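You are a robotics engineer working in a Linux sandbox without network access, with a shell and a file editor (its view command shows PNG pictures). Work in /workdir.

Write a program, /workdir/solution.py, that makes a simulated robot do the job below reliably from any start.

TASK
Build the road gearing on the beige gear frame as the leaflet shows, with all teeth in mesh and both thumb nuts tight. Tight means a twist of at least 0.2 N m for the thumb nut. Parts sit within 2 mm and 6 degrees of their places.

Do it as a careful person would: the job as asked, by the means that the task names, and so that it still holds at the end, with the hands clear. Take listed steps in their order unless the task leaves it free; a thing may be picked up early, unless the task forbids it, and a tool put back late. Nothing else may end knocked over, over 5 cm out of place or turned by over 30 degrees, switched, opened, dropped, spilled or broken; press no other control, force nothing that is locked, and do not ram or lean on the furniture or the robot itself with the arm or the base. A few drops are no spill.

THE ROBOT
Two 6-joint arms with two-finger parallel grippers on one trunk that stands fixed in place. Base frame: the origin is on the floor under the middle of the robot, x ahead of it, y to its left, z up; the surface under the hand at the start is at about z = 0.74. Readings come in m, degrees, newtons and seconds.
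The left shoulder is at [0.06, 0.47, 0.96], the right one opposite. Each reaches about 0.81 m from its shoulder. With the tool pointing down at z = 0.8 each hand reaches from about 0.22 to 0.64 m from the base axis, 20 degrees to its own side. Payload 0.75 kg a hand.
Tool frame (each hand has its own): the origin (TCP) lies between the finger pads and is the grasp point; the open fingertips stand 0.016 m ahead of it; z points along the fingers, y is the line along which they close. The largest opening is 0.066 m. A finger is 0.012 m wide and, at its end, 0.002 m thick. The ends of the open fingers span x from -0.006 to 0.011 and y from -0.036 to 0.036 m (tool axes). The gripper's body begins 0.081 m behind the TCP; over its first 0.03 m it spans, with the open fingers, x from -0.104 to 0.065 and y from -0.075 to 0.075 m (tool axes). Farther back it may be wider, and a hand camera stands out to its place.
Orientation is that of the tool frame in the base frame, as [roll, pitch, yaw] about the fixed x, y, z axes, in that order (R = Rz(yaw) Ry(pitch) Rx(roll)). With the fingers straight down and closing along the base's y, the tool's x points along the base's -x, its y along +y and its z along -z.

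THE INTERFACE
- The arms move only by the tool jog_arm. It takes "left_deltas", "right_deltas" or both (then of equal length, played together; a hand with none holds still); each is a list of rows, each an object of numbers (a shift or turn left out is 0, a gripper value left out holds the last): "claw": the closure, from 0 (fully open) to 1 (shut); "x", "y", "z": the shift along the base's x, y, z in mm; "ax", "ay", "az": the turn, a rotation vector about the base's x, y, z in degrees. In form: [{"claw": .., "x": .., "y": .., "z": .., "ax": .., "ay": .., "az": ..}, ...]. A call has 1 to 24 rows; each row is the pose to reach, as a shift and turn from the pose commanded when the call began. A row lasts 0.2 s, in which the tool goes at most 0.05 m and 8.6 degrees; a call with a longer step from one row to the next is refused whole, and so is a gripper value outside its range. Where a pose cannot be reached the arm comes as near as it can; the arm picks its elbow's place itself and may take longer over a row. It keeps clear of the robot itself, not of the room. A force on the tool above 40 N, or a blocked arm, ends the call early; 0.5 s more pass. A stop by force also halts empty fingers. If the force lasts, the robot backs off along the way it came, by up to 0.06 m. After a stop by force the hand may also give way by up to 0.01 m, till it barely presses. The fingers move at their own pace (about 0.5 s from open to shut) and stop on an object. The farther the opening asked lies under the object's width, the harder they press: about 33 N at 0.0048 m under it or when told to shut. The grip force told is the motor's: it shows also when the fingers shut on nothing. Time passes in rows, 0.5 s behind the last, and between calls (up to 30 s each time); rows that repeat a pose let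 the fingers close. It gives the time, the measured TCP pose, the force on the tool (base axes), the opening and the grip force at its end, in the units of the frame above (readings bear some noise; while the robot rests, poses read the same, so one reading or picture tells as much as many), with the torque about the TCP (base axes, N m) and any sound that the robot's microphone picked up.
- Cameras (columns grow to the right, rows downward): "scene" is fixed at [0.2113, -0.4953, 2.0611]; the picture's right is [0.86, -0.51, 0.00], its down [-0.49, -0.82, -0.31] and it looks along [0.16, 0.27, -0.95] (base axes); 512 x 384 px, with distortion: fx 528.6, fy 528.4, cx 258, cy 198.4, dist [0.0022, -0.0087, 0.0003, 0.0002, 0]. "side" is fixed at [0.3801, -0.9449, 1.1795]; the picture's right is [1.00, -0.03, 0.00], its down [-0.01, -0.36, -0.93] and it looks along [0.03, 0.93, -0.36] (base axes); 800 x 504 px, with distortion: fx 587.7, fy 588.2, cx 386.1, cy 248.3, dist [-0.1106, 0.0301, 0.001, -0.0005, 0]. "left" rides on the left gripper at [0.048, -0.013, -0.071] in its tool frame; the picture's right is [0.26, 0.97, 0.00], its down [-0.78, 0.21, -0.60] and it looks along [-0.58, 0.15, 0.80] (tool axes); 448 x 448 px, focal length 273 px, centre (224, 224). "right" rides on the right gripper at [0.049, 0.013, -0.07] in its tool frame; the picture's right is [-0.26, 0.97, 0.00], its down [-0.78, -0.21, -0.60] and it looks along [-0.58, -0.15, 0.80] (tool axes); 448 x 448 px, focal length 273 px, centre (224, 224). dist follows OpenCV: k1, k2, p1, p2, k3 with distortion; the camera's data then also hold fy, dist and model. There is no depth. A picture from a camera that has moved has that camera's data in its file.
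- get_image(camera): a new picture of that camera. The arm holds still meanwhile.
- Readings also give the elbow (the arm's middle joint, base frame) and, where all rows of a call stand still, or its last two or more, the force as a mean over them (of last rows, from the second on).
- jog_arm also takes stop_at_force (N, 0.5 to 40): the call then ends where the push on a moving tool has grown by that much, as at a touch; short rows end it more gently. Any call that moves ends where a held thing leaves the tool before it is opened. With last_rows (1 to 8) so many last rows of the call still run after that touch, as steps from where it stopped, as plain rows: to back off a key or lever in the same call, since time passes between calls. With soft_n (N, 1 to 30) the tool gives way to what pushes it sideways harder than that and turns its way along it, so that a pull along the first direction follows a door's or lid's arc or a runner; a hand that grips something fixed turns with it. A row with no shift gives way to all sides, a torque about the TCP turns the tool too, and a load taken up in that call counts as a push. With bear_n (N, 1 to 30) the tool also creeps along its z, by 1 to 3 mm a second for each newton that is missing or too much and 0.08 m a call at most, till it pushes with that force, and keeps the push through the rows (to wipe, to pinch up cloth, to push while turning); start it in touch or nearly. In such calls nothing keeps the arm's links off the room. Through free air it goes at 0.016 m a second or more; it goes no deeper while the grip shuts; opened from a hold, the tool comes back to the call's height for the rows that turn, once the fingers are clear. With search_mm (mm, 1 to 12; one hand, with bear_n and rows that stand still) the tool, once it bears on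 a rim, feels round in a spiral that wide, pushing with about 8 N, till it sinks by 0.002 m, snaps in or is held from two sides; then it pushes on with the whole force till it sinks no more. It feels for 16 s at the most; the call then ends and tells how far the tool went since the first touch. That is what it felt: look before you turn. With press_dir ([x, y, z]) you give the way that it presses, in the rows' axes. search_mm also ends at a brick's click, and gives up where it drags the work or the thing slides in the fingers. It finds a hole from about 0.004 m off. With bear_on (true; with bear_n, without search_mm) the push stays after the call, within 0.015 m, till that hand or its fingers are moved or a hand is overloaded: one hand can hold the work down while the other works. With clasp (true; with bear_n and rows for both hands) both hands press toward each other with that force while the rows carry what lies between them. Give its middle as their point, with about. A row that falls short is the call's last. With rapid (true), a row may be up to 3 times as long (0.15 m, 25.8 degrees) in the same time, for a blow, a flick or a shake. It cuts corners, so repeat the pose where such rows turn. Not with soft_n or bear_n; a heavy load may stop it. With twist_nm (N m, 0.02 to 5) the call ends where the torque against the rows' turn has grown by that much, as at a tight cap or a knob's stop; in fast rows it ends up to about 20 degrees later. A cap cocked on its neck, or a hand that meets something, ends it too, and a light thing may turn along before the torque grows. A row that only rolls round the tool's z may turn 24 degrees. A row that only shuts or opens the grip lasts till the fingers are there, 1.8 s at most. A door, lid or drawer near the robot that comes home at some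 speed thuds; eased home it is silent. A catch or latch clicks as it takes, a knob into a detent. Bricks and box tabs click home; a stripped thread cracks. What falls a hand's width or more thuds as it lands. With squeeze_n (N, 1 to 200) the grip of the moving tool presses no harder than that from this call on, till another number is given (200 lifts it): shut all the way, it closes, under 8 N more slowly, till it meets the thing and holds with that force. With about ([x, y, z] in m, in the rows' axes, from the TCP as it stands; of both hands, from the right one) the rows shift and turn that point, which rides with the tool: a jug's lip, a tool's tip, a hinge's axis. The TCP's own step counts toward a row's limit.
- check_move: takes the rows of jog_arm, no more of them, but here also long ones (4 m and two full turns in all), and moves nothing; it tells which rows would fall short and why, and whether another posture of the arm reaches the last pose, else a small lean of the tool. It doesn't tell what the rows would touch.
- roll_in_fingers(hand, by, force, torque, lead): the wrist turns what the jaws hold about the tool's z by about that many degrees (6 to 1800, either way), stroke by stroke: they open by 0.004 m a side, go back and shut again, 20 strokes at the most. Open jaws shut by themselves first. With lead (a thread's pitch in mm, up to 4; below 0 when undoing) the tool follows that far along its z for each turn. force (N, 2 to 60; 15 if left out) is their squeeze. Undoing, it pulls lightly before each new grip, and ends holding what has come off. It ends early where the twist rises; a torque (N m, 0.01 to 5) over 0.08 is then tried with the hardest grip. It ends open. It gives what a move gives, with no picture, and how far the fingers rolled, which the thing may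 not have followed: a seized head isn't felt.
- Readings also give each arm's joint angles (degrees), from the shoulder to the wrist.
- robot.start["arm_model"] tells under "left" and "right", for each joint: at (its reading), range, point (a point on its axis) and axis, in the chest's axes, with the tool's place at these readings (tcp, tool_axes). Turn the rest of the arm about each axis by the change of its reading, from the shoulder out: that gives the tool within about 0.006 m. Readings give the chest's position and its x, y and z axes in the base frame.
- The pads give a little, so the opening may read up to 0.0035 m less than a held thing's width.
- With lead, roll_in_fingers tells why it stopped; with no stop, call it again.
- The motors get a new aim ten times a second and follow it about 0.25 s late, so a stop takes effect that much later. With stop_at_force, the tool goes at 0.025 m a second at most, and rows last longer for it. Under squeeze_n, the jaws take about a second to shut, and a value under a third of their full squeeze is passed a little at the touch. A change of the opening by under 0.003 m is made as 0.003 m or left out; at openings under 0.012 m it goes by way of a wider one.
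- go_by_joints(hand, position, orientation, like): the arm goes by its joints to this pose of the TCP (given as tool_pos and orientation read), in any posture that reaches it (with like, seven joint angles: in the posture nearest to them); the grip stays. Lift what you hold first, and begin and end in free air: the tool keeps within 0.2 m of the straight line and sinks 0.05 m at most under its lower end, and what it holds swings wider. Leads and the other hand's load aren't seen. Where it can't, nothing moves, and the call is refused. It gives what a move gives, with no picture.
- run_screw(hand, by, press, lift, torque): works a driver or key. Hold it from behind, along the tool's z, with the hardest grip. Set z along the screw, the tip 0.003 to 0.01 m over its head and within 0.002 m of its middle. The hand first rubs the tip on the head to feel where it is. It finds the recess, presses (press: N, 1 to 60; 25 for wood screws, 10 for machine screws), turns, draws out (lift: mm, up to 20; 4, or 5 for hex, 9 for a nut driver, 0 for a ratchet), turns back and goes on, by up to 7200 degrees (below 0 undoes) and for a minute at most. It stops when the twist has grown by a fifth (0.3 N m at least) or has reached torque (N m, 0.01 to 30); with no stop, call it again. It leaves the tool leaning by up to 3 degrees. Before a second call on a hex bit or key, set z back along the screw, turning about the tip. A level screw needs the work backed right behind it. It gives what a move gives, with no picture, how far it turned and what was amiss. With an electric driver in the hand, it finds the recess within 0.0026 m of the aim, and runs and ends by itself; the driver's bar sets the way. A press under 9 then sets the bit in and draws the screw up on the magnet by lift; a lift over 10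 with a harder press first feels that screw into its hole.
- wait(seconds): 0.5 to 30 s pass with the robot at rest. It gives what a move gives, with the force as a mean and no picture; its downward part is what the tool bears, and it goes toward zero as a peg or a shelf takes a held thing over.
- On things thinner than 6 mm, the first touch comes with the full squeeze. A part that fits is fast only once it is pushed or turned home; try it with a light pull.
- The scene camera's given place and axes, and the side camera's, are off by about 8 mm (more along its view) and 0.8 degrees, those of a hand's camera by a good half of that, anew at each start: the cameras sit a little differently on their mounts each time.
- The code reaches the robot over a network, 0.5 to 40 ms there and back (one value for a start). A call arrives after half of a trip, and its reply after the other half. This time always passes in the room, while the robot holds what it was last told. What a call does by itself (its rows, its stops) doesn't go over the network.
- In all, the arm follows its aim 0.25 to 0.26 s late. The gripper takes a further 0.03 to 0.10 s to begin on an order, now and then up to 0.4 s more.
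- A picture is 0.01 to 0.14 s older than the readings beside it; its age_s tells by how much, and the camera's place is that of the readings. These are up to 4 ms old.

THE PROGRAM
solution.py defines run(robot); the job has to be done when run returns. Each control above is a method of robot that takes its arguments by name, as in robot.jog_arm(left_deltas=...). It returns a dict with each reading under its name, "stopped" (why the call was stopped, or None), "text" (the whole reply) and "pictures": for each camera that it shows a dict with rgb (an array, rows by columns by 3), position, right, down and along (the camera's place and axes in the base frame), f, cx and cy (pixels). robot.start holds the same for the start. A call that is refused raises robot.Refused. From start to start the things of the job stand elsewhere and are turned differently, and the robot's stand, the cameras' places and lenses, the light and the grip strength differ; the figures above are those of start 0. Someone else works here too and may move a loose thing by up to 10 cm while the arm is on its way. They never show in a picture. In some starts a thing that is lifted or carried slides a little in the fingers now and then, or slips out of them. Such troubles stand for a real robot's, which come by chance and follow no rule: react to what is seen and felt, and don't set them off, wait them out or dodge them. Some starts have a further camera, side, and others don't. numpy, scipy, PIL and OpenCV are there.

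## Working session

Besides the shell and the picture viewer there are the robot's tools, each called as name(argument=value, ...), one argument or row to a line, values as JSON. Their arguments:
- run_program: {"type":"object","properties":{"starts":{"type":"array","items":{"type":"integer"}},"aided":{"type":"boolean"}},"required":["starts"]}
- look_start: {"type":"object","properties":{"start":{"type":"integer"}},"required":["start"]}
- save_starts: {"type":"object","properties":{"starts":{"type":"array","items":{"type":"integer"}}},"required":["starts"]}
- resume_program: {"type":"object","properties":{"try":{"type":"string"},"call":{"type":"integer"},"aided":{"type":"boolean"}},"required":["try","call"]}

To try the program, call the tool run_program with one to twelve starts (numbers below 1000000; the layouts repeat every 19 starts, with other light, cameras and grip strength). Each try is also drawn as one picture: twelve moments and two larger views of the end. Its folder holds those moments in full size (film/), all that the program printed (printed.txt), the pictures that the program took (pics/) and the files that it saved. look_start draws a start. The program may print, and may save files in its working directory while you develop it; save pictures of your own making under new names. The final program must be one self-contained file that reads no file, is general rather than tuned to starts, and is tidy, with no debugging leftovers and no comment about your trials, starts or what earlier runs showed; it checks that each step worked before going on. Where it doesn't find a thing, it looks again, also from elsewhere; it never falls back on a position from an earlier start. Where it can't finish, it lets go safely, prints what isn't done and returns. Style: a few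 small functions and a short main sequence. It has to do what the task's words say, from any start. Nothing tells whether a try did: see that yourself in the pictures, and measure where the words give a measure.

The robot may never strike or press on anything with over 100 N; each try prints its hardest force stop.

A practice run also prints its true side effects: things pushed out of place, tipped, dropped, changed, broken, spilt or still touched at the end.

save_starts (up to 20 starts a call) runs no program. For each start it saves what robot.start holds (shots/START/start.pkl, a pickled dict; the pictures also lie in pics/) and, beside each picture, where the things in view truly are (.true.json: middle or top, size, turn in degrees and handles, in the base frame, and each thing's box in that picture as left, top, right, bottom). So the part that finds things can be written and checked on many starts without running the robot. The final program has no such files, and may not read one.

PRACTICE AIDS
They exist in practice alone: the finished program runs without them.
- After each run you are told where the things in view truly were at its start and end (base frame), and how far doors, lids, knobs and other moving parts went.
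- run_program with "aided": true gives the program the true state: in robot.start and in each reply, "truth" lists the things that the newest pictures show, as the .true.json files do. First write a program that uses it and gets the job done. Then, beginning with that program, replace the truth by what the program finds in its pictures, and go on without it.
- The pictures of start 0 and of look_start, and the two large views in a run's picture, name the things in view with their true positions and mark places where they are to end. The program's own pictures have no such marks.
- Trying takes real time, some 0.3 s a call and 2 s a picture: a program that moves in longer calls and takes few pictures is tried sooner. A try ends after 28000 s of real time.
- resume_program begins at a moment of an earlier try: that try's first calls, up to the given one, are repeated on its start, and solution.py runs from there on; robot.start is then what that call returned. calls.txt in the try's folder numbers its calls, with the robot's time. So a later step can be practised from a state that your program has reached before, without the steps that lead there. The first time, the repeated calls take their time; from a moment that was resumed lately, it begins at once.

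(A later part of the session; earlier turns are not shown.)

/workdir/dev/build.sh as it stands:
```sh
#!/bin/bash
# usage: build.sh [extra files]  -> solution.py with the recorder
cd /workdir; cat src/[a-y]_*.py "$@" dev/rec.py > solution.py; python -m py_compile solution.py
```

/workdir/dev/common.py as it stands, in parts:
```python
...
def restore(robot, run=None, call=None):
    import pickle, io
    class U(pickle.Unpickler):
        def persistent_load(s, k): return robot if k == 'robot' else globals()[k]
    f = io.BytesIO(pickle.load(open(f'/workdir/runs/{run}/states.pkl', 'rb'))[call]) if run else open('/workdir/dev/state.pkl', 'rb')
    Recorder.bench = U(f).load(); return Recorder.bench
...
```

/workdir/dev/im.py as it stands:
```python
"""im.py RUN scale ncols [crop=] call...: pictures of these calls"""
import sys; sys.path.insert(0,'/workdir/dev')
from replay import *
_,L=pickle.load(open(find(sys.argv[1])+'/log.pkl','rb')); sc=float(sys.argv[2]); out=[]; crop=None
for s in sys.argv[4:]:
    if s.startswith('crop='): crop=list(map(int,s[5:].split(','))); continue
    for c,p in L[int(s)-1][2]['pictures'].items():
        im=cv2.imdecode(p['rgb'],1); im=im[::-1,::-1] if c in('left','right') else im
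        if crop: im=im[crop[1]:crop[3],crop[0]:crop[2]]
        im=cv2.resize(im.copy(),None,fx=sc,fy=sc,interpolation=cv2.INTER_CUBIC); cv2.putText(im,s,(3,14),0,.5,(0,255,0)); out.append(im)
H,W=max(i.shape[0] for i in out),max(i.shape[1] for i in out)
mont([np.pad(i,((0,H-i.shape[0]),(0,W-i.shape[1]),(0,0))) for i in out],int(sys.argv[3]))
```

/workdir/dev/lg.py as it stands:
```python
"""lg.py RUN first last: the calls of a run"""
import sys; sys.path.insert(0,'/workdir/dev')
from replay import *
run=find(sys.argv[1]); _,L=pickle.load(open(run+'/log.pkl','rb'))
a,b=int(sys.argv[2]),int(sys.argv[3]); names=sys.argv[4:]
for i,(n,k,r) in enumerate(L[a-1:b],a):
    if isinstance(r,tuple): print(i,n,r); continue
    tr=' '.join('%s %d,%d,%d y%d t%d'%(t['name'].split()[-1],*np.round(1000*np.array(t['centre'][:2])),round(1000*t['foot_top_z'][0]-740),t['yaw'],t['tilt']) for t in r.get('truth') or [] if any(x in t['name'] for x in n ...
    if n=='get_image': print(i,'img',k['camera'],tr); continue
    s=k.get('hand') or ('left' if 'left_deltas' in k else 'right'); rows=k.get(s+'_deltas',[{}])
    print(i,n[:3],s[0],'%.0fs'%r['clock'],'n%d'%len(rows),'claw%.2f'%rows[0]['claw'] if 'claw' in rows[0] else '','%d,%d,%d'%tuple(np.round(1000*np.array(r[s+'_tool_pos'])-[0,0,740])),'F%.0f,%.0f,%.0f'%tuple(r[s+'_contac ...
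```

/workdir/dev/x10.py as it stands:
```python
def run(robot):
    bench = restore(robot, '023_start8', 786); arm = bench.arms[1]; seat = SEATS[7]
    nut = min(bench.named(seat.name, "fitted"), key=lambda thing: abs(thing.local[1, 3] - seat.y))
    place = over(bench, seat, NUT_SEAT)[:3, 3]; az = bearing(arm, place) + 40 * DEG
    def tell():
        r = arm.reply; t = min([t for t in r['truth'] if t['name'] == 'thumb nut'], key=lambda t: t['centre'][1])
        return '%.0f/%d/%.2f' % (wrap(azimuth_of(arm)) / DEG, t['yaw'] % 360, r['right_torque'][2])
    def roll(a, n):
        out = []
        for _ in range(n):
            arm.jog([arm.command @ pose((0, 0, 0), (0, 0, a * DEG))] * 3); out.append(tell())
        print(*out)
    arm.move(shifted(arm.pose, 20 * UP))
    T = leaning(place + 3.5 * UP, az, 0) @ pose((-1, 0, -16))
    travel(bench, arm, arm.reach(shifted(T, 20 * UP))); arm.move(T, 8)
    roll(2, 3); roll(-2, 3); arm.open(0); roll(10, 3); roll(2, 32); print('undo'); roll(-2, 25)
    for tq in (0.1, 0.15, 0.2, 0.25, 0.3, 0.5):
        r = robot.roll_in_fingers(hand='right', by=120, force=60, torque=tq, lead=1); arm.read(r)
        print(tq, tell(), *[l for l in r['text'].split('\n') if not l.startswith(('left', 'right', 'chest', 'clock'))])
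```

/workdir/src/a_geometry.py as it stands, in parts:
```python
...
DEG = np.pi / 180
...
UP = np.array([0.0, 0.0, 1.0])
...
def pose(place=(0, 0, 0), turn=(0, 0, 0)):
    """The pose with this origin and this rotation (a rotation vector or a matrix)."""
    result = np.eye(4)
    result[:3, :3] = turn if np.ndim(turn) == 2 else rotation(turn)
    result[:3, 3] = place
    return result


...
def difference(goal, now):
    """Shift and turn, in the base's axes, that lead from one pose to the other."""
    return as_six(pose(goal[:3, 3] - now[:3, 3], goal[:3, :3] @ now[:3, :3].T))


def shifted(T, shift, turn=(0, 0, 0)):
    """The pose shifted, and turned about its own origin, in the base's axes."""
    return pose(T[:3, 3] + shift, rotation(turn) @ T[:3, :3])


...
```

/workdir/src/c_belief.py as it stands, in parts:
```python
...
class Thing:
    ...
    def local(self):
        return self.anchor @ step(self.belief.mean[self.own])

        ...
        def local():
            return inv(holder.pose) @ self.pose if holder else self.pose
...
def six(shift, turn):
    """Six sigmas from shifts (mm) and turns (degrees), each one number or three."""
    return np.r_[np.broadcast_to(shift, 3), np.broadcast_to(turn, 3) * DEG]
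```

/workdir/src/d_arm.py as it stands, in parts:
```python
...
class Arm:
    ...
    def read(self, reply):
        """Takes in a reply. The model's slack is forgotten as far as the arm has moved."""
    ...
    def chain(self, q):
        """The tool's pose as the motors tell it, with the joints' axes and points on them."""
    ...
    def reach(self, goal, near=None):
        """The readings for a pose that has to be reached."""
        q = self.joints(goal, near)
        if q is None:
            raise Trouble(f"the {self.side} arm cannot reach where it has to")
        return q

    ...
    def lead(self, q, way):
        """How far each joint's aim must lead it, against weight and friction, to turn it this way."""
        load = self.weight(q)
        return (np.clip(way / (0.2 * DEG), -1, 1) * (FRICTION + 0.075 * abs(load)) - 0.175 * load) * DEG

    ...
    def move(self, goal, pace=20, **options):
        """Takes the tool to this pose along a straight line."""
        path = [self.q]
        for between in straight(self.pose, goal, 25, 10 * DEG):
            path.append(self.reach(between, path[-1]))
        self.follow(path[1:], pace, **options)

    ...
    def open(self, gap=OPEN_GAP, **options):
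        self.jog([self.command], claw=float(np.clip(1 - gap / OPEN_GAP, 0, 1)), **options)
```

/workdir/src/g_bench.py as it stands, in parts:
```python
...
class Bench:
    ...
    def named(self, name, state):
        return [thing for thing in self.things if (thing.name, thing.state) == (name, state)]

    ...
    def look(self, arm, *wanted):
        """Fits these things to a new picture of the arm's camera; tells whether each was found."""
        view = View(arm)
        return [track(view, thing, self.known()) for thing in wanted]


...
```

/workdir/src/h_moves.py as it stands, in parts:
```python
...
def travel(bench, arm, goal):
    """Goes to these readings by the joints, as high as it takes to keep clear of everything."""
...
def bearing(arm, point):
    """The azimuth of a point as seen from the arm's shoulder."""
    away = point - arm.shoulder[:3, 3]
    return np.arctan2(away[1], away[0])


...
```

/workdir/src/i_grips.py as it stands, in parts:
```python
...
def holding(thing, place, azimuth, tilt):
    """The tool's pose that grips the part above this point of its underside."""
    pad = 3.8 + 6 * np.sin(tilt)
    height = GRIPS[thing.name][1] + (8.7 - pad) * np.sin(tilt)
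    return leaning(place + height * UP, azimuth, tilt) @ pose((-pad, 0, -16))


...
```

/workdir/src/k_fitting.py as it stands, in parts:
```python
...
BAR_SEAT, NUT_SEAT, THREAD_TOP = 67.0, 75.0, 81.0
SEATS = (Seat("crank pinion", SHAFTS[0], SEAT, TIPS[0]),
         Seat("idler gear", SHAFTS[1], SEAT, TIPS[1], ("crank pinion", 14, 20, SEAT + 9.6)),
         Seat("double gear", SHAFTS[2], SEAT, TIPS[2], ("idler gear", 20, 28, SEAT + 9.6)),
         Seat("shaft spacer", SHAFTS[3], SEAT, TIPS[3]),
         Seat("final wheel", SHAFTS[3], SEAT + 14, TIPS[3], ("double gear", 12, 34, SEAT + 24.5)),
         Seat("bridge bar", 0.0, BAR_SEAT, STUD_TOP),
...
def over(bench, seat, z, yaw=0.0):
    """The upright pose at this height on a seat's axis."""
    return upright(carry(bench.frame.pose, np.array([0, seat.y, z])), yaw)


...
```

resume_program(
  try="023_start8",
  call=786,
  aided=true,
)

```text
start 8: the program ran to its end; ended at 1341 s after 40 calls; force stops 0; side effects: road gearing does not stay where it was left; picture: runs/024_start8/film.png
truly, at the start (base frame, m): crank pinion middle [0.375, 0.147, 0.759], turned -137.0 degrees; idler gear middle [0.362, 0.257, 0.759], turned -72.0 degrees; double gear middle [0.375, -0.066, 0.759], turned -13.0 degrees; shaft spacer middle [0.498, -0.234, 0.747], turned 142.0 degrees; final wheel middle [0.306, -0.254, 0.752], turned -30.0 degrees; bridge bar middle [0.291, -0.085, 0.762], turned -90.0 degrees; thumb nut middle [0.405, -0.149, 0.747], turned 152.0 degrees; thumb nut middle [0.352, 0.035, 0.747], turned 178.0 degrees; bar rest middle [0.291, -0.085, 0.749], turned -90.0 degrees; leaflet middle [0.708, 0.034, 0.873], turned -105.0 degrees
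truly, at the end (base frame, m): crank pinion middle [0.506, 0.043, 0.787], turned -132.0 degrees; idler gear middle [0.506, 0.0, 0.787], turned -179.0 degrees; double gear middle [0.506, -0.061, 0.787], turned -46.0 degrees; shaft spacer middle [0.506, -0.119, 0.775], turned -150.0 degrees; final wheel middle [0.506, -0.118, 0.794], turned -38.0 degrees; bridge bar middle [0.507, -0.038, 0.811], turned -90.0 degrees; thumb nut middle [0.506, -0.119, 0.821], turned 140.0 degrees; thumb nut middle [0.506, 0.043, 0.821], turned 168.0 degrees; bar rest middle [0.291, -0.085, 0.749], turned -90.0 degrees; leaflet middle [0.708, 0.034, 0.873], turned -105.0 degrees; valve spindle middle [0.527, 0.528, 0.765], turned -90.0 degrees; spindle rest middle [0.526, 0.525, 0.753], turned -90.0 degrees
77/208/0.04 75/208/0.05 73/208/0.07
74/208/-0.08 76/208/-0.05 78/208/-0.08
70/199/0.42 59/198/0.24 49/203/0.07
Traceback (most recent call last):
  File "solution.py", line 1361, in run
    try: _run(rec)
         ~~~~^^^^^
  File "solution.py", line 1327, in run
    roll(2, 3); roll(-2, 3); arm.open(0); roll(10, 3); roll(2, 32); print('undo'); roll(-2, 25)
                                                       ~~~~^^^^^^^
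  File "solution.py", line 1322, in roll
    arm.jog([arm.command @ pose((0, 0, 0), (0, 0, a * DEG))] * 3); out.append(tell())
    ~~~~~~~^^^^^^^^^^^^^^^^^^^^^^^^^^^^^^^^^^^^^^^^^^^^^^^^^^^^^^
  File "solution.py", line 458, in jog
    raise Trouble(f"the {self.side} arm was stopped: {self.reply['stopped']}")
<run_path>.Trouble: the right arm was stopped: stopped in row 3 (right hand): the held thing left the tool; the commanded pose is now the measured one
```

```bash
cd /workdir && python - <<'E'
p='dev/x10.py'; s=open(p).read()
s=s.replace("pose((-1, 0, -16))","pose((-3.8, 0, -16))").replace("arm.command @ pose((0, 0, 0), (0, 0, a * DEG))]","arm.command @ pose((3.8, 0, 0), (0, 0, a * DEG)) @ pose((-3.8, 0, 0))]")
s=s.replace("arm.move(T, 8)","arm.move(T, 8); bench.look(arm, bench.frame, nut); print((inv(arm.pose) @ nut.pose)[:3, 3])")
open(p,'w').write(s)
E
dev/build.sh dev/common.py dev/x10.py
```

```text
(no output)
```

resume_program(
  try="023_start8",
  call=786,
  aided=true,
)

```text
start 8: the program ran to its end; ended at 1345 s after 45 calls; force stops 1, the hardest at 40 N; side effects: rg nut1 is still touched; picture: runs/025_start8/film.png
truly, at the start (base frame, m): crank pinion middle [0.375, 0.147, 0.759], turned -137.0 degrees; idler gear middle [0.362, 0.257, 0.759], turned -72.0 degrees; double gear middle [0.375, -0.066, 0.759], turned -13.0 degrees; shaft spacer middle [0.498, -0.234, 0.747], turned 142.0 degrees; final wheel middle [0.306, -0.254, 0.752], turned -30.0 degrees; bridge bar middle [0.291, -0.085, 0.762], turned -90.0 degrees; thumb nut middle [0.405, -0.149, 0.747], turned 152.0 degrees; thumb nut middle [0.352, 0.035, 0.747], turned 178.0 degrees; bar rest middle [0.291, -0.085, 0.749], turned -90.0 degrees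; leaflet middle [0.708, 0.034, 0.873], turned -105.0 degrees
truly, at the end (base frame, m): crank pinion middle [0.506, 0.043, 0.787], turned -132.0 degrees; idler gear middle [0.506, 0.0, 0.787], turned -179.0 degrees; double gear middle [0.506, -0.061, 0.787], turned -46.0 degrees; final wheel middle [0.506, -0.118, 0.794], turned -38.0 degrees; bridge bar middle [0.507, -0.038, 0.811], turned -90.0 degrees; thumb nut middle [0.506, -0.119, 0.822], turned 166.0 degrees; thumb nut middle [0.506, 0.043, 0.822], turned 168.0 degrees; bar rest middle [0.291, -0.085, 0.749], turned -90.0 degrees; leaflet middle [0.708, 0.034, 0.873], turned -105.0 degrees; valve spindle middle [0.527, 0.528, 0.765], turned -90.0 degrees; spindle rest middle [0.526, 0.525, 0.753], turned -90.0 degrees
[ 3.6  1.1 19. ]
77/208/0.04 75/208/0.06 73/208/0.05
74/208/-0.05 76/208/-0.05 78/208/-0.10
70/203/0.52 60/203/0.50 50/203/0.45
Traceback (most recent call last):
  File "solution.py", line 1361, in run
    try: _run(rec)
         ~~~~^^^^^
  File "solution.py", line 1327, in run
    roll(2, 3); roll(-2, 3); arm.open(0); roll(10, 3); roll(2, 32); print('undo'); roll(-2, 25)
                                                       ~~~~^^^^^^^
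  File "solution.py", line 1322, in roll
    arm.jog([arm.command @ pose((3.8, 0, 0), (0, 0, a * DEG)) @ pose((-3.8, 0, 0))] * 3); out.append(tell())
    ~~~~~~~^^^^^^^^^^^^^^^^^^^^^^^^^^^^^^^^^^^^^^^^^^^^^^^^^^^^^^^^^^^^^^^^^^^^^^^^^^^^^
  File "solution.py", line 458, in jog
    raise Trouble(f"the {self.side} arm was stopped: {self.reply['stopped']}")
<run_path>.Trouble: the right arm was stopped: stopped in row 2 (right hand): the force on the tool passed its limit at 40 N (the readings are from after the stop); the commanded pose is now the measured one
```

```bash
cd /workdir && python dev/lg.py 025_start8 1 45 nut | cut -c1-120 | sed 's/nut 506,43.*//'; python dev/im.py 025_start8 2 1 5
```

```text
1 jog r 1293s n3  505,-112,117 F1,0,-2 M0.04 g37.6/0 nut 506,-119,75 y-152 t0 
2 jog r 1296s n12  510,-111,118 F1,0,1 M0.01 g37.6/0 nut 506,-119,75 y-152 t0 
3 jog r 1298s n5  508,-112,94 F1,1,-1 M0.06 g37.6/0 nut 506,-119,75 y-152 t0 
4 img right nut 506,-119,75 y-152 t0 
5 jog r 1299s n3  506,-113,90 F-4,-4,-0 M0.04 g37.6/0 nut 506,-119,75 y-152 t0 
6 jog r 1300s n3  506,-113,89 F-6,-6,0 M0.06 g37.6/0 nut 506,-119,75 y-152 t0 
7 jog r 1301s n3  507,-112,88 F0,-1,1 M0.05 g37.6/0 nut 506,-119,75 y-152 t0 
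8 jog r 1302s n3  506,-113,86 F1,-1,0 M-0.05 g37.6/0 nut 506,-119,75 y-152 t0 
9 jog r 1304s n3  506,-113,86 F-1,-2,1 M-0.05 g37.6/0 nut 506,-119,75 y-152 t0 
10 jog r 1305s n3  505,-113,86 F-1,-0,0 M-0.10 g37.6/0 nut 506,-119,75 y-152 t0 
11 jog r 1306s n1 claw1.00 507,-113,87 F-2,-1,-0 M-0.06 g25.8/26 nut 506,-119,75 y-152 t0 
12 jog r 1307s n4  507,-114,87 F-3,-4,0 M0.52 g26.4/26 nut 506,-119,75 y-157 t0 
13 jog r 1308s n4  506,-116,87 F-6,-8,1 M0.50 g27.6/27 nut 506,-119,75 y-157 t0 
14 jog r 1310s n4  504,-118,86 F-7,-8,5 M0.45 g28.0/26 nut 506,-119,75 y-157 t0 
15 jog r 1311s n3  503,-119,86 F-14,-13,2 M0.06 g24.6/25 nut 506,-119,75 y-150 t0 
16 jog r 1312s n3  502,-119,86 F-13,-10,7 M0.18 g24.4/26 nut 506,-119,75 y-152 t0 
17 jog r 1313s n3  502,-119,86 F-14,-11,5 M0.14 g24.4/26 nut 506,-119,75 y-154 t0 
18 jog r 1314s n3  502,-119,86 F-5,-5,9 M0.14 g24.4/26 nut 506,-119,75 y-156 t0 
19 jog r 1316s n3  502,-119,86 F-11,-9,5 M0.12 g24.4/26 nut 506,-119,75 y-158 t0 
20 jog r 1317s n3  502,-118,86 F-12,-10,6 M0.13 g24.4/27 nut 506,-119,75 y-160 t0 
21 jog r 1318s n3  502,-118,86 F-8,-7,7 M0.13 g24.4/26 nut 506,-119,75 y-162 t0 
22 jog r 1319s n3  501,-118,86 F-12,-11,6 M0.26 g24.4/26 nut 506,-119,75 y-164 t0 
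23 jog r 1320s n3  501,-118,86 F-12,-11,4 M0.30 g24.4/26 nut 506,-119,75 y-167 t0 
24 jog r 1321s n3  501,-118,86 F-12,-11,5 M0.25 g24.0/26 nut 506,-119,75 y-170 t0 
25 jog r 1322s n3  500,-118,86 F-8,-6,9 M0.17 g24.0/25 nut 506,-119,75 y-172 t0 
26 jog r 1324s n3  500,-118,86 F-12,-12,5 M0.23 g23.8/25 nut 506,-119,75 y-173 t0 
27 jog r 1325s n3  500,-118,86 F-11,-8,8 M0.27 g23.6/26 nut 506,-119,75 y-175 t0 
28 jog r 1326s n3  499,-118,86 F-11,-10,9 M0.20 g23.6/26 nut 506,-119,75 y-177 t0 
29 jog r 1327s n3  499,-117,86 F-15,-11,7 M0.19 g23.2/26 nut 506,-119,75 y179 t0 
30 jog r 1328s n3  498,-117,86 F-12,-10,8 M0.29 g23.2/26 nut 506,-119,75 y176 t0 
31 jog r 1329s n3  498,-117,85 F-10,-7,12 M0.18 g22.8/26 nut 506,-119,75 y173 t0 
32 jog r 1330s n3  498,-117,85 F-13,-10,9 M0.31 g22.6/26 nut 506,-119,75 y170 t0 
33 jog r 1332s n3  497,-117,86 F-19,-13,4 M0.27 g22.4/26 nut 506,-119,75 y169 t0 
34 jog r 1333s n3  497,-116,86 F-18,-12,6 M0.31 g22.2/27 nut 506,-119,75 y168 t0 
35 jog r 1334s n3  496,-116,85 F-11,-8,11 M0.20 g21.8/26 nut 506,-119,75 y169 t0 
36 jog r 1335s n3  496,-116,85 F-13,-8,10 M0.20 g21.6/26 nut 506,-119,75 y169 t0 
37 jog r 1336s n3  495,-115,86 F-15,-11,6 M0.21 g21.0/26 nut 506,-119,75 y169 t0 
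38 jog r 1337s n3  495,-115,86 F-14,-9,9 M0.46 g20.8/26 nut 506,-119,75 y169 t0 
39 jog r 1338s n3  494,-114,85 F-17,-11,5 M0.06 g19.8/26 nut 506,-119,75 y169 t0 
40 jog r 1339s n3  494,-114,85 F-13,-9,7 M-0.04 g19.4/26 nut 506,-119,75 y169 t0 
41 jog r 1341s n3  493,-113,85 F-18,-12,6 M0.05 g19.0/26 nut 506,-119,75 y169 t0 
42 jog r 1342s n3  493,-113,85 F-18,-11,8 M-0.21 g18.0/26 nut 506,-119,75 y170 t0 
43 jog r 1343s n3  491,-112,85 F-19,-11,8 M-0.14 g15.8/27 nut 506,-119,75 y167 t0 
44 jog r 1344s n3  491,-111,85 F-20,-11,5 M-0.17 g15.4/26 nut 506,-119,75 y166 t0 
45 jog r 1345s n3  490,-111,85 F-2,-3,0 M-0.11 g15.4/26 nut 506,-119,75 y166 t0 Traceback (most recent call last):
  File "/workdir/dev/im.py", line 11, in <module>
    H,W=max(i.shape[0] for i in out),max(i.shape[1] for i in out)
        ~~~^^^^^^^^^^^^^^^^^^^^^^^^^
ValueError: max() iterable argument is empty
```

View /workdir/runs/025_start8/film.png

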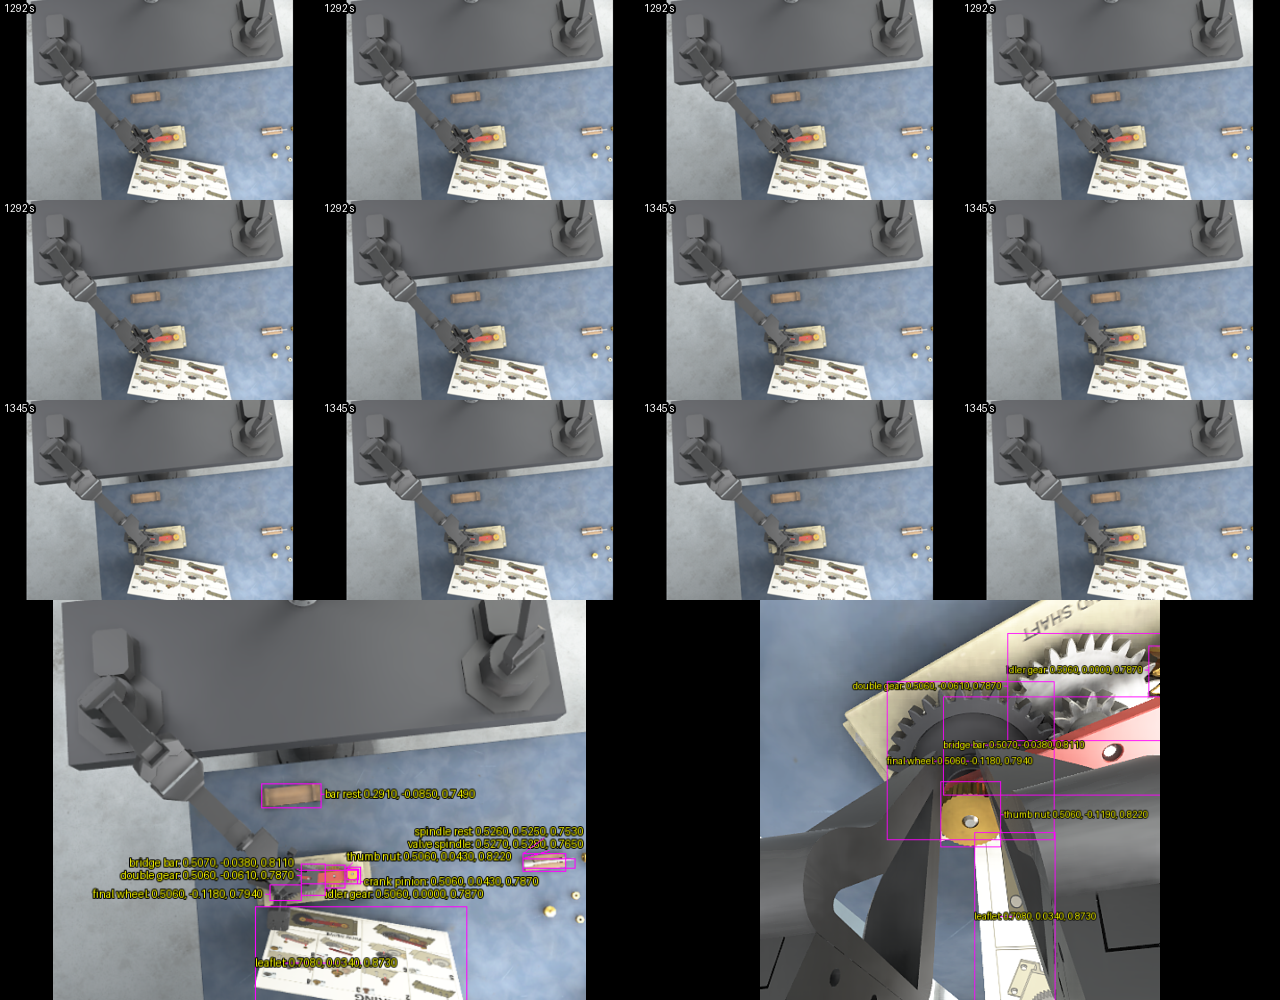

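```bash
cd /workdir && python - <<'E'
p='dev/x10.py'; s=open(p).read()
s=s.replace("arm.move(T, 8);","arm.move(shifted(T, 1.5 * UP), 8); arm.move(arm.pose);")
s=s.replace("print(*out)","print(*out, 'z%.1f' % (inv(arm.pose) @ nut.pose)[2, 3])")
open(p,'w').write(s)
E
dev/build.sh dev/common.py dev/x10.py
```

```text
(no output)
```

resume_program(
  try="023_start8",
  call=786,
  aided=true,
)

```text
start 8: the program ran to its end; ended at 1552 s after 78 calls; force stops 0; side effects: none; picture: runs/026_start8/film.png
truly, at the start (base frame, m): crank pinion middle [0.375, 0.147, 0.759], turned -137.0 degrees; idler gear middle [0.362, 0.257, 0.759], turned -72.0 degrees; double gear middle [0.375, -0.066, 0.759], turned -13.0 degrees; shaft spacer middle [0.498, -0.234, 0.747], turned 142.0 degrees; final wheel middle [0.306, -0.254, 0.752], turned -30.0 degrees; bridge bar middle [0.291, -0.085, 0.762], turned -90.0 degrees; thumb nut middle [0.405, -0.149, 0.747], turned 152.0 degrees; thumb nut middle [0.352, 0.035, 0.747], turned 178.0 degrees; bar rest middle [0.291, -0.085, 0.749], turned -90.0 degrees; leaflet middle [0.708, 0.034, 0.873], turned -105.0 degrees
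truly, at the end (base frame, m): crank pinion middle [0.506, 0.043, 0.787], turned -132.0 degrees; idler gear middle [0.506, 0.0, 0.787], turned -179.0 degrees; double gear middle [0.506, -0.061, 0.787], turned -46.0 degrees; final wheel middle [0.506, -0.118, 0.794], turned -38.0 degrees; bridge bar middle [0.506, -0.038, 0.811], turned -90.0 degrees; thumb nut middle [0.506, -0.119, 0.821], turned 140.0 degrees; thumb nut middle [0.506, 0.043, 0.821], turned 169.0 degrees; bar rest middle [0.291, -0.085, 0.749], turned -90.0 degrees; leaflet middle [0.708, 0.034, 0.873], turned -105.0 degrees; valve spindle middle [0.527, 0.528, 0.765], turned -90.0 degrees; spindle rest middle [0.526, 0.525, 0.753], turned -90.0 degrees
[ 3.4  0.9 18.8]
77/208/0.06 75/208/0.03 74/208/0.04 z22.4
74/208/-0.06 77/208/0.01 78/208/-0.04 z22.1
69/197/0.09 60/187/0.05 49/177/0.09 z22.0
48/175/0.08 46/173/0.09 44/171/0.09 42/169/0.09 40/167/0.09 37/165/0.07 35/163/0.09 33/161/0.10 32/159/0.08 30/157/0.11 28/155/0.13 26/153/0.15 24/151/0.20 22/149/0.16 20/147/0.21 18/145/0.24 16/143/0.26 14/141/0.30 12/141/0.27 10/140/0.26 8/140/0.27 6/140/0.19 4/140/0.20 1/140/0.19 -1/140/0.14 -2/140/0.14 -4/140/0.15 -6/140/0.14 -8/140/0.19 -10/140/0.23 -12/139/0.25 -14/139/0.26 z21.8
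undo
-13/139/-0.11 -12/139/-0.10 -10/139/-0.17 -8/140/-0.22 -6/140/-0.24 -4/142/-0.24 -2/144/-0.24 0/146/-0.20 2/148/-0.18 5/150/-0.19 6/152/-0.17 8/154/-0.11 10/156/-0.14 13/158/-0.13 14/160/-0.10 16/162/-0.11 19/164/-0.07 20/166/-0.11 23/168/-0.10 24/170/-0.08 27/172/-0.10 28/174/-0.10 31/176/-0.09 33/178/-0.11 34/180/-0.08 z22.0
0.1 -28/143/-0.01 fingers rolled: 27.0 strokes: 2 stopped: the twist at the wrist rose to the torque asked for
0.15 -57/139/-0.01 fingers rolled: 0.0 strokes: 2 stopped: the twist at the wrist rose to the torque asked for
0.2 -107/139/0.07 fingers rolled: 50.0 strokes: 2 stopped: the twist at the wrist rose to the torque asked for
0.25 -35/139/-0.03 fingers rolled: 13.0 strokes: 2 stopped: the twist at the wrist rose to the torque asked for
0.3 -132/138/0.21 fingers rolled: 58.0 strokes: 5 stopped: the arm has no room for the strokes
0.5 -88/140/0.06 fingers rolled: 46.0 strokes: 2 stopped: the grip shut on nothing
```

```bash
cd /workdir && cat > dev/x11.py <<'E'
def run(robot):
    bench = restore(robot, '023_start8', 786); arm = bench.arms[1]; seat = SEATS[7]
    nut = min(bench.named(seat.name, "fitted"), key=lambda thing: abs(thing.local[1, 3] - seat.y))
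    place = over(bench, seat, NUT_SEAT)[:3, 3]; b = bearing(arm, place)
    def theta():
        t = min([t for t in arm.reply['truth'] if t['name'] == 'thumb nut'], key=lambda t: t['centre'][1])
        return 159.5 - t['yaw'] % 360
    def turn(tilt, a, e, rate, dz=0, **kw):
        path = [arm.q]; n = int(np.ceil(abs(e - a) / rate))
        for az in np.linspace(a, e, n + 1)[1:]: path.append(arm.reach(holding(nut, place + dz * UP, b + az * DEG, tilt * DEG), path[-1]))
        cmds = [arm.chain(q + arm.lead(q, q - p))[0] for p, q in zip(path, path[1:])]
        for f in range(0, len(cmds), 24):
            rows = [dict(zip(("x", "y", "z", "ax", "ay", "az"), np.round(difference(c, arm.command) / six(1, 1), 4).tolist())) for c in cmds[f:f + 24]]
            arm.read(robot.jog_arm(right_deltas=rows, **kw)); arm.command = cmds[f:f + 24][-1]
            if arm.reply['stopped']: print(arm.reply['stopped']); arm.command = arm.chain(arm.q)[0]; return
    def go(tilt, a, dz=0):
        arm.move(arm.pose); arm.open(37.5); arm.move(shifted(arm.pose, 20 * UP))
        travel(bench, arm, arm.reach(holding(nut, place + 20 * UP, b + a * DEG, tilt * DEG))); bench.look(arm, bench.frame, nut)
        arm.move(holding(nut, place + dz * UP, b + a * DEG, tilt * DEG), 8); arm.move(arm.pose)
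    def test(name, tilt, rate, dz=0, n=4, sq=19, **kw):
        out = []; go(tilt, 45, dz)
        for i in range(n):
            arm.open(0, squeeze_n=sq); g = arm.reply['right_gripper_force']; turn(tilt, 45, -45, rate, dz, **kw); out.append('%.1f' % theta())
            arm.move(arm.pose); arm.open(37.5)
            if i < n - 1: turn(tilt, -45, 45, 7, dz)
        for i in range(3):
            arm.open(0, squeeze_n=200); turn(tilt, -45, -5, 7, dz)
            if theta() < 0: break
            arm.move(arm.pose); arm.open(37.5); turn(tilt, -5, -45, 7, dz)
        print(name, 'grip %.0f' % g, *out, 'undone %.1f' % theta())
    test('slow t8', 8, 2)
    test('fast t8', 8, 8)
    test('rapid t8', 8, 22.5, rapid=True)
    test('fast t32', 32, 7)
    test('rapid t32', 32, 18, rapid=True)
    test('high t8', 8, 8, 5)
    test('low t8', 8, 8, -2)
E
dev/build.sh dev/common.py dev/x11.py
```

```text
(no output)
```

resume_program(
  try="023_start8",
  call=786,
  aided=true,
)

```text
start 8: the program ran to its end; ended at 1565 s after 161 calls; force stops 0; side effects: none; picture: runs/027_start8/film.png
truly, at the start (base frame, m): crank pinion middle [0.375, 0.147, 0.759], turned -137.0 degrees; idler gear middle [0.362, 0.257, 0.759], turned -72.0 degrees; double gear middle [0.375, -0.066, 0.759], turned -13.0 degrees; shaft spacer middle [0.498, -0.234, 0.747], turned 142.0 degrees; final wheel middle [0.306, -0.254, 0.752], turned -30.0 degrees; bridge bar middle [0.291, -0.085, 0.762], turned -90.0 degrees; thumb nut middle [0.405, -0.149, 0.747], turned 152.0 degrees; thumb nut middle [0.352, 0.035, 0.747], turned 178.0 degrees; bar rest middle [0.291, -0.085, 0.749], turned -90.0 degrees; leaflet middle [0.708, 0.034, 0.873], turned -105.0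 degrees
truly, at the end (base frame, m): crank pinion middle [0.506, 0.043, 0.787], turned -132.0 degrees; idler gear middle [0.506, 0.0, 0.787], turned -179.0 degrees; double gear middle [0.506, -0.061, 0.787], turned -46.0 degrees; final wheel middle [0.506, -0.118, 0.794], turned -38.0 degrees; bridge bar middle [0.506, -0.038, 0.811], turned -90.0 degrees; thumb nut middle [0.506, -0.119, 0.821], turned 139.0 degrees; thumb nut middle [0.506, 0.043, 0.821], turned 169.0 degrees; leaflet middle [0.708, 0.034, 0.873], turned -105.0 degrees; bar rest middle [0.291, -0.085, 0.749], turned -90.0 degrees; valve spindle middle [0.527, 0.528, 0.765], turned -90.0 degrees; spindle rest middle [0.526, 0.525, 0.753], turned -90.0 degrees
slow t8 grip 15 16.5 17.5 18.5 19.5 undone -19.5
fast t8 grip 17 16.5 17.5 17.5 17.5 undone -21.5
rapid t8 grip 16 18.5 19.5 19.5 20.5 undone -19.5
fast t32 grip 18 18.5 18.5 18.5 19.5 undone -20.5
rapid t32 grip 17 16.5 16.5 16.5 17.5 undone -22.5
stopped in row 10 (right hand): the held thing left the tool; the commanded pose is now the measured one
Traceback (most recent call last):
  File "solution.py", line 1379, in run
    try: _run(rec)
         ~~~~^^^^^
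  File "solution.py", line 1347, in run
    test('high t8', 8, 8, 5)
    ~~~~^^^^^^^^^^^^^^^^^^^^
  File "solution.py", line 1336, in test
    if i < n - 1: turn(tilt, -45, 45, 7, dz)
                  ~~~~^^^^^^^^^^^^^^^^^^^^^^
  File "solution.py", line 1325, in turn
    arm.read(robot.jog_arm(right_deltas=rows, **kw)); arm.command = cmds[f:f + 24][-1]
             ~~~~~~~~~~~~~^^^^^^^^^^^^^^^^^^^^^^^^^
  File "solution.py", line 1366, in call
    try: r = getattr(s._r, name)(**kw)
             ~~~~~~~~~~~~~~~~~~~^^^^^^
Refused: row 1 steps farther than a row can; nothing moved
```

```bash
cd /workdir && python - <<'E'
p='dev/x11.py'; s=open(p).read()
s=s[:s.index("    test('slow t8'")]+'''    test('low t8', 8, 8, -2)
    test('vslow t32', 32, 0.6, n=2)
    test('slow t32', 32, 2, n=14)
'''
open(p,'w').write(s)
E
dev/build.sh dev/common.py dev/x11.py
```

```text
(no output)
```

resume_program(
  try="023_start8",
  call=786,
  aided=true,
)

```text
start 8: the program ran to its end; ended at 1683 s after 163 calls; force stops 0; side effects: none; picture: runs/028_start8/film.png
truly, at the start (base frame, m): crank pinion middle [0.375, 0.147, 0.759], turned -137.0 degrees; idler gear middle [0.362, 0.257, 0.759], turned -72.0 degrees; double gear middle [0.375, -0.066, 0.759], turned -13.0 degrees; shaft spacer middle [0.498, -0.234, 0.747], turned 142.0 degrees; final wheel middle [0.306, -0.254, 0.752], turned -30.0 degrees; bridge bar middle [0.291, -0.085, 0.762], turned -90.0 degrees; thumb nut middle [0.405, -0.149, 0.747], turned 152.0 degrees; thumb nut middle [0.352, 0.035, 0.747], turned 178.0 degrees; bar rest middle [0.291, -0.085, 0.749], turned -90.0 degrees; leaflet middle [0.708, 0.034, 0.873], turned -105.0 degrees
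truly, at the end (base frame, m): crank pinion middle [0.506, 0.043, 0.787], turned -132.0 degrees; idler gear middle [0.506, 0.0, 0.787], turned -179.0 degrees; double gear middle [0.506, -0.061, 0.787], turned -46.0 degrees; final wheel middle [0.506, -0.118, 0.794], turned -38.0 degrees; bridge bar middle [0.506, -0.038, 0.811], turned -90.0 degrees; thumb nut middle [0.506, -0.119, 0.821], turned 134.0 degrees; thumb nut middle [0.506, 0.043, 0.821], turned 169.0 degrees; bar rest middle [0.291, -0.085, 0.749], turned -90.0 degrees; leaflet middle [0.708, 0.034, 0.873], turned -105.0 degrees; valve spindle middle [0.527, 0.528, 0.765], turned -90.0 degrees; spindle rest middle [0.526, 0.525, 0.753], turned -90.0 degrees
low t8 grip 15 14.5 16.5 17.5 17.5 undone -20.5
vslow t32 grip 15 16.5 19.5 undone -20.5
slow t32 grip 15 17.5 18.5 19.5 20.5 21.5 21.5 22.5 23.5 23.5 24.5 24.5 25.5 25.5 26.5 undone 25.5
```

```bash
cd /workdir && python dev/lg.py 023_start4 120 446 double spacer bridge | cut -c1-190 > v/l4.txt; grep -n -B5 -A3 "left the tool" v/l4.txt | cut -d- -f2- | sed 's/spacer 372,-178,0 y156 t0//' | cut -c1-170
```

```text
134 jog l 184s n5  362,304,36 F0,-0,2 M-0.01 g36.2/0 gear 365,298,0 y-175 t0  bar 292,-88,18 y-90 t0 
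135 img left gear 365,298,0 y-175 t0  bar 292,-88,18 y-90 t0
136 jog l 185s n1 claw1.00 362,304,36 F-2,2,5 M0.03 g18.6/20 gear 365,297,0 y-175 t0  bar 292,-88,18 y-90 t0 
137 img left gear 365,297,0 y-175 t0  bar 292,-88,18 y-90 t0
138 jog l 187s n5  360,306,76 F0,-0,-6 M0.04 g18.6/20 gear 363,299,40 y-175 t0  bar 292,-88,18 y-90 t0 
0,1 M-0.01 g0.0/15 gear 394,284,0 y-169 t0  bar 292,-88,18 y-90 t0 stopped in row 6 (left hand): the held thing left the tool; the
140 jog l 190s n1 claw0.85 425,257,83 F0,-0,1 M-0.01 g9.9/0 gear 394,284,0 y-169 t0  bar 292,-88,18 y-90 t0 
141 jog l 192s n7  428,257,140 F-1,1,-3 M0.00 g9.9/0 gear 394,284,0 y-169 t0  bar 292,-88,18 y-90 t0 
142 jog l 197s n24  280,622,297 F3,1,1 M-0.06 g9.9/0 gear 394,284,0 y-169 t0  bar 292,-88,18 y-90 t0 
-
383 img right gear 506,-60,28 y-98 t0 spacer 506,-118,28 y-146 t0 bar 292,-88,18 y-90 t0
384 jog r 538s n5  294,-92,32 F-2,-0,2 M0.02 g39.4/0 gear 506,-60,28 y-98 t0 spacer 506,-118,28 y-146 t0 bar 292,-88,18 y-90 t0 
385 img right gear 506,-60,28 y-98 t0 spacer 506,-118,28 y-146 t0 bar 292,-88,18 y-90 t0
386 jog r 539s n1 claw1.00 294,-92,32 F-0,-1,2 M-0.01 g21.7/20 gear 506,-60,28 y-98 t0 spacer 506,-118,28 y-146 t0 bar 293,-88,18 y-90 t0 
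387 img right gear 506,-60,28 y-98 t0 spacer 506,-118,28 y-146 t0 bar 293,-88,18 y-90 t0
94,77 F0,-0,-2 M0.04 g0.0/14 gear 506,-60,28 y-98 t0 spacer 506,-118,28 y-146 t0 bar 294,-89,18 y-89 t0 stopped in row 5 (right hand): the held thing left the tool; t
389 jog r 541s n1 claw0.85 293,-94,77 F-0,-1,-0 M-0.01 g9.9/0 gear 506,-60,28 y-98 t0 spacer 506,-118,28 y-146 t0 bar 294,-89,18 y-89 t0 
390 jog r 543s n7  296,-92,134 F0,-1,-3 M0.01 g9.9/0 gear 506,-60,28 y-98 t0 spacer 506,-118,28 y-146 t0 bar 294,-89,18 y-89 t0 
391 jog r 548s n23  263,-610,299 F2,-1,-0 M0.01 g9.9/0 gear 506,-60,28 y-98 t0 spacer 506,-118,28 y-146 t0 bar 294,-89,18 y-89 t0 
-
401 jog r 564s n5  294,-93,32 F-0,-0,3 M0.04 g40.0/0 gear 506,-60,28 y-98 t0 spacer 506,-118,28 y-146 t0 bar 294,-89,18 y-89 t0 
402 img right gear 506,-60,28 y-98 t0 spacer 506,-118,28 y-146 t0 bar 294,-89,18 y-89 t0
403 jog r 566s n1 claw1.00 294,-92,32 F-0,-1,3 M0.08 g21.7/20 gear 506,-60,28 y-98 t0 spacer 506,-118,28 y-146 t0 bar 294,-88,18 y-89 t0 
404 img right gear 506,-60,28 y-98 t0 spacer 506,-118,28 y-146 t0 bar 294,-88,18 y-89 t0
405 jog r 567s n5  292,-96,75 F0,-0,-4 M0.00 g21.7/20 gear 506,-60,28 y-98 t0 spacer 506,-118,28 y-146 t0 bar 292,-91,61 y-89 t0 
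37,176 F0,1,0 M0.01 g0.0/16 gear 506,-60,28 y-98 t0 spacer 506,-118,28 y-146 t0 bar 438,-26,0 y-92 t0 stopped in row 9 (right hand): the held thing left the tool; th
407 jog r 571s n1 claw0.85 483,-37,176 F-0,0,-0 M-0.02 g9.9/0 gear 506,-60,28 y-98 t0 spacer 506,-118,28 y-146 t0 bar 438,-26,0 y-92 t0 
408 jog r 576s n24  309,-600,306 F1,-1,2 M0.04 g9.9/0 gear 506,-60,28 y-98 t0 spacer 506,-118,28 y-146 t0 bar 438,-26,0 y-92 t0 
409 jog r 577s n2  267,-613,306 F2,-2,1 M0.05 g9.9/0 gear 506,-60,28 y-98 t0 spacer 506,-118,28 y-146 t0 bar 438,-26,0 y-92 t0 
```

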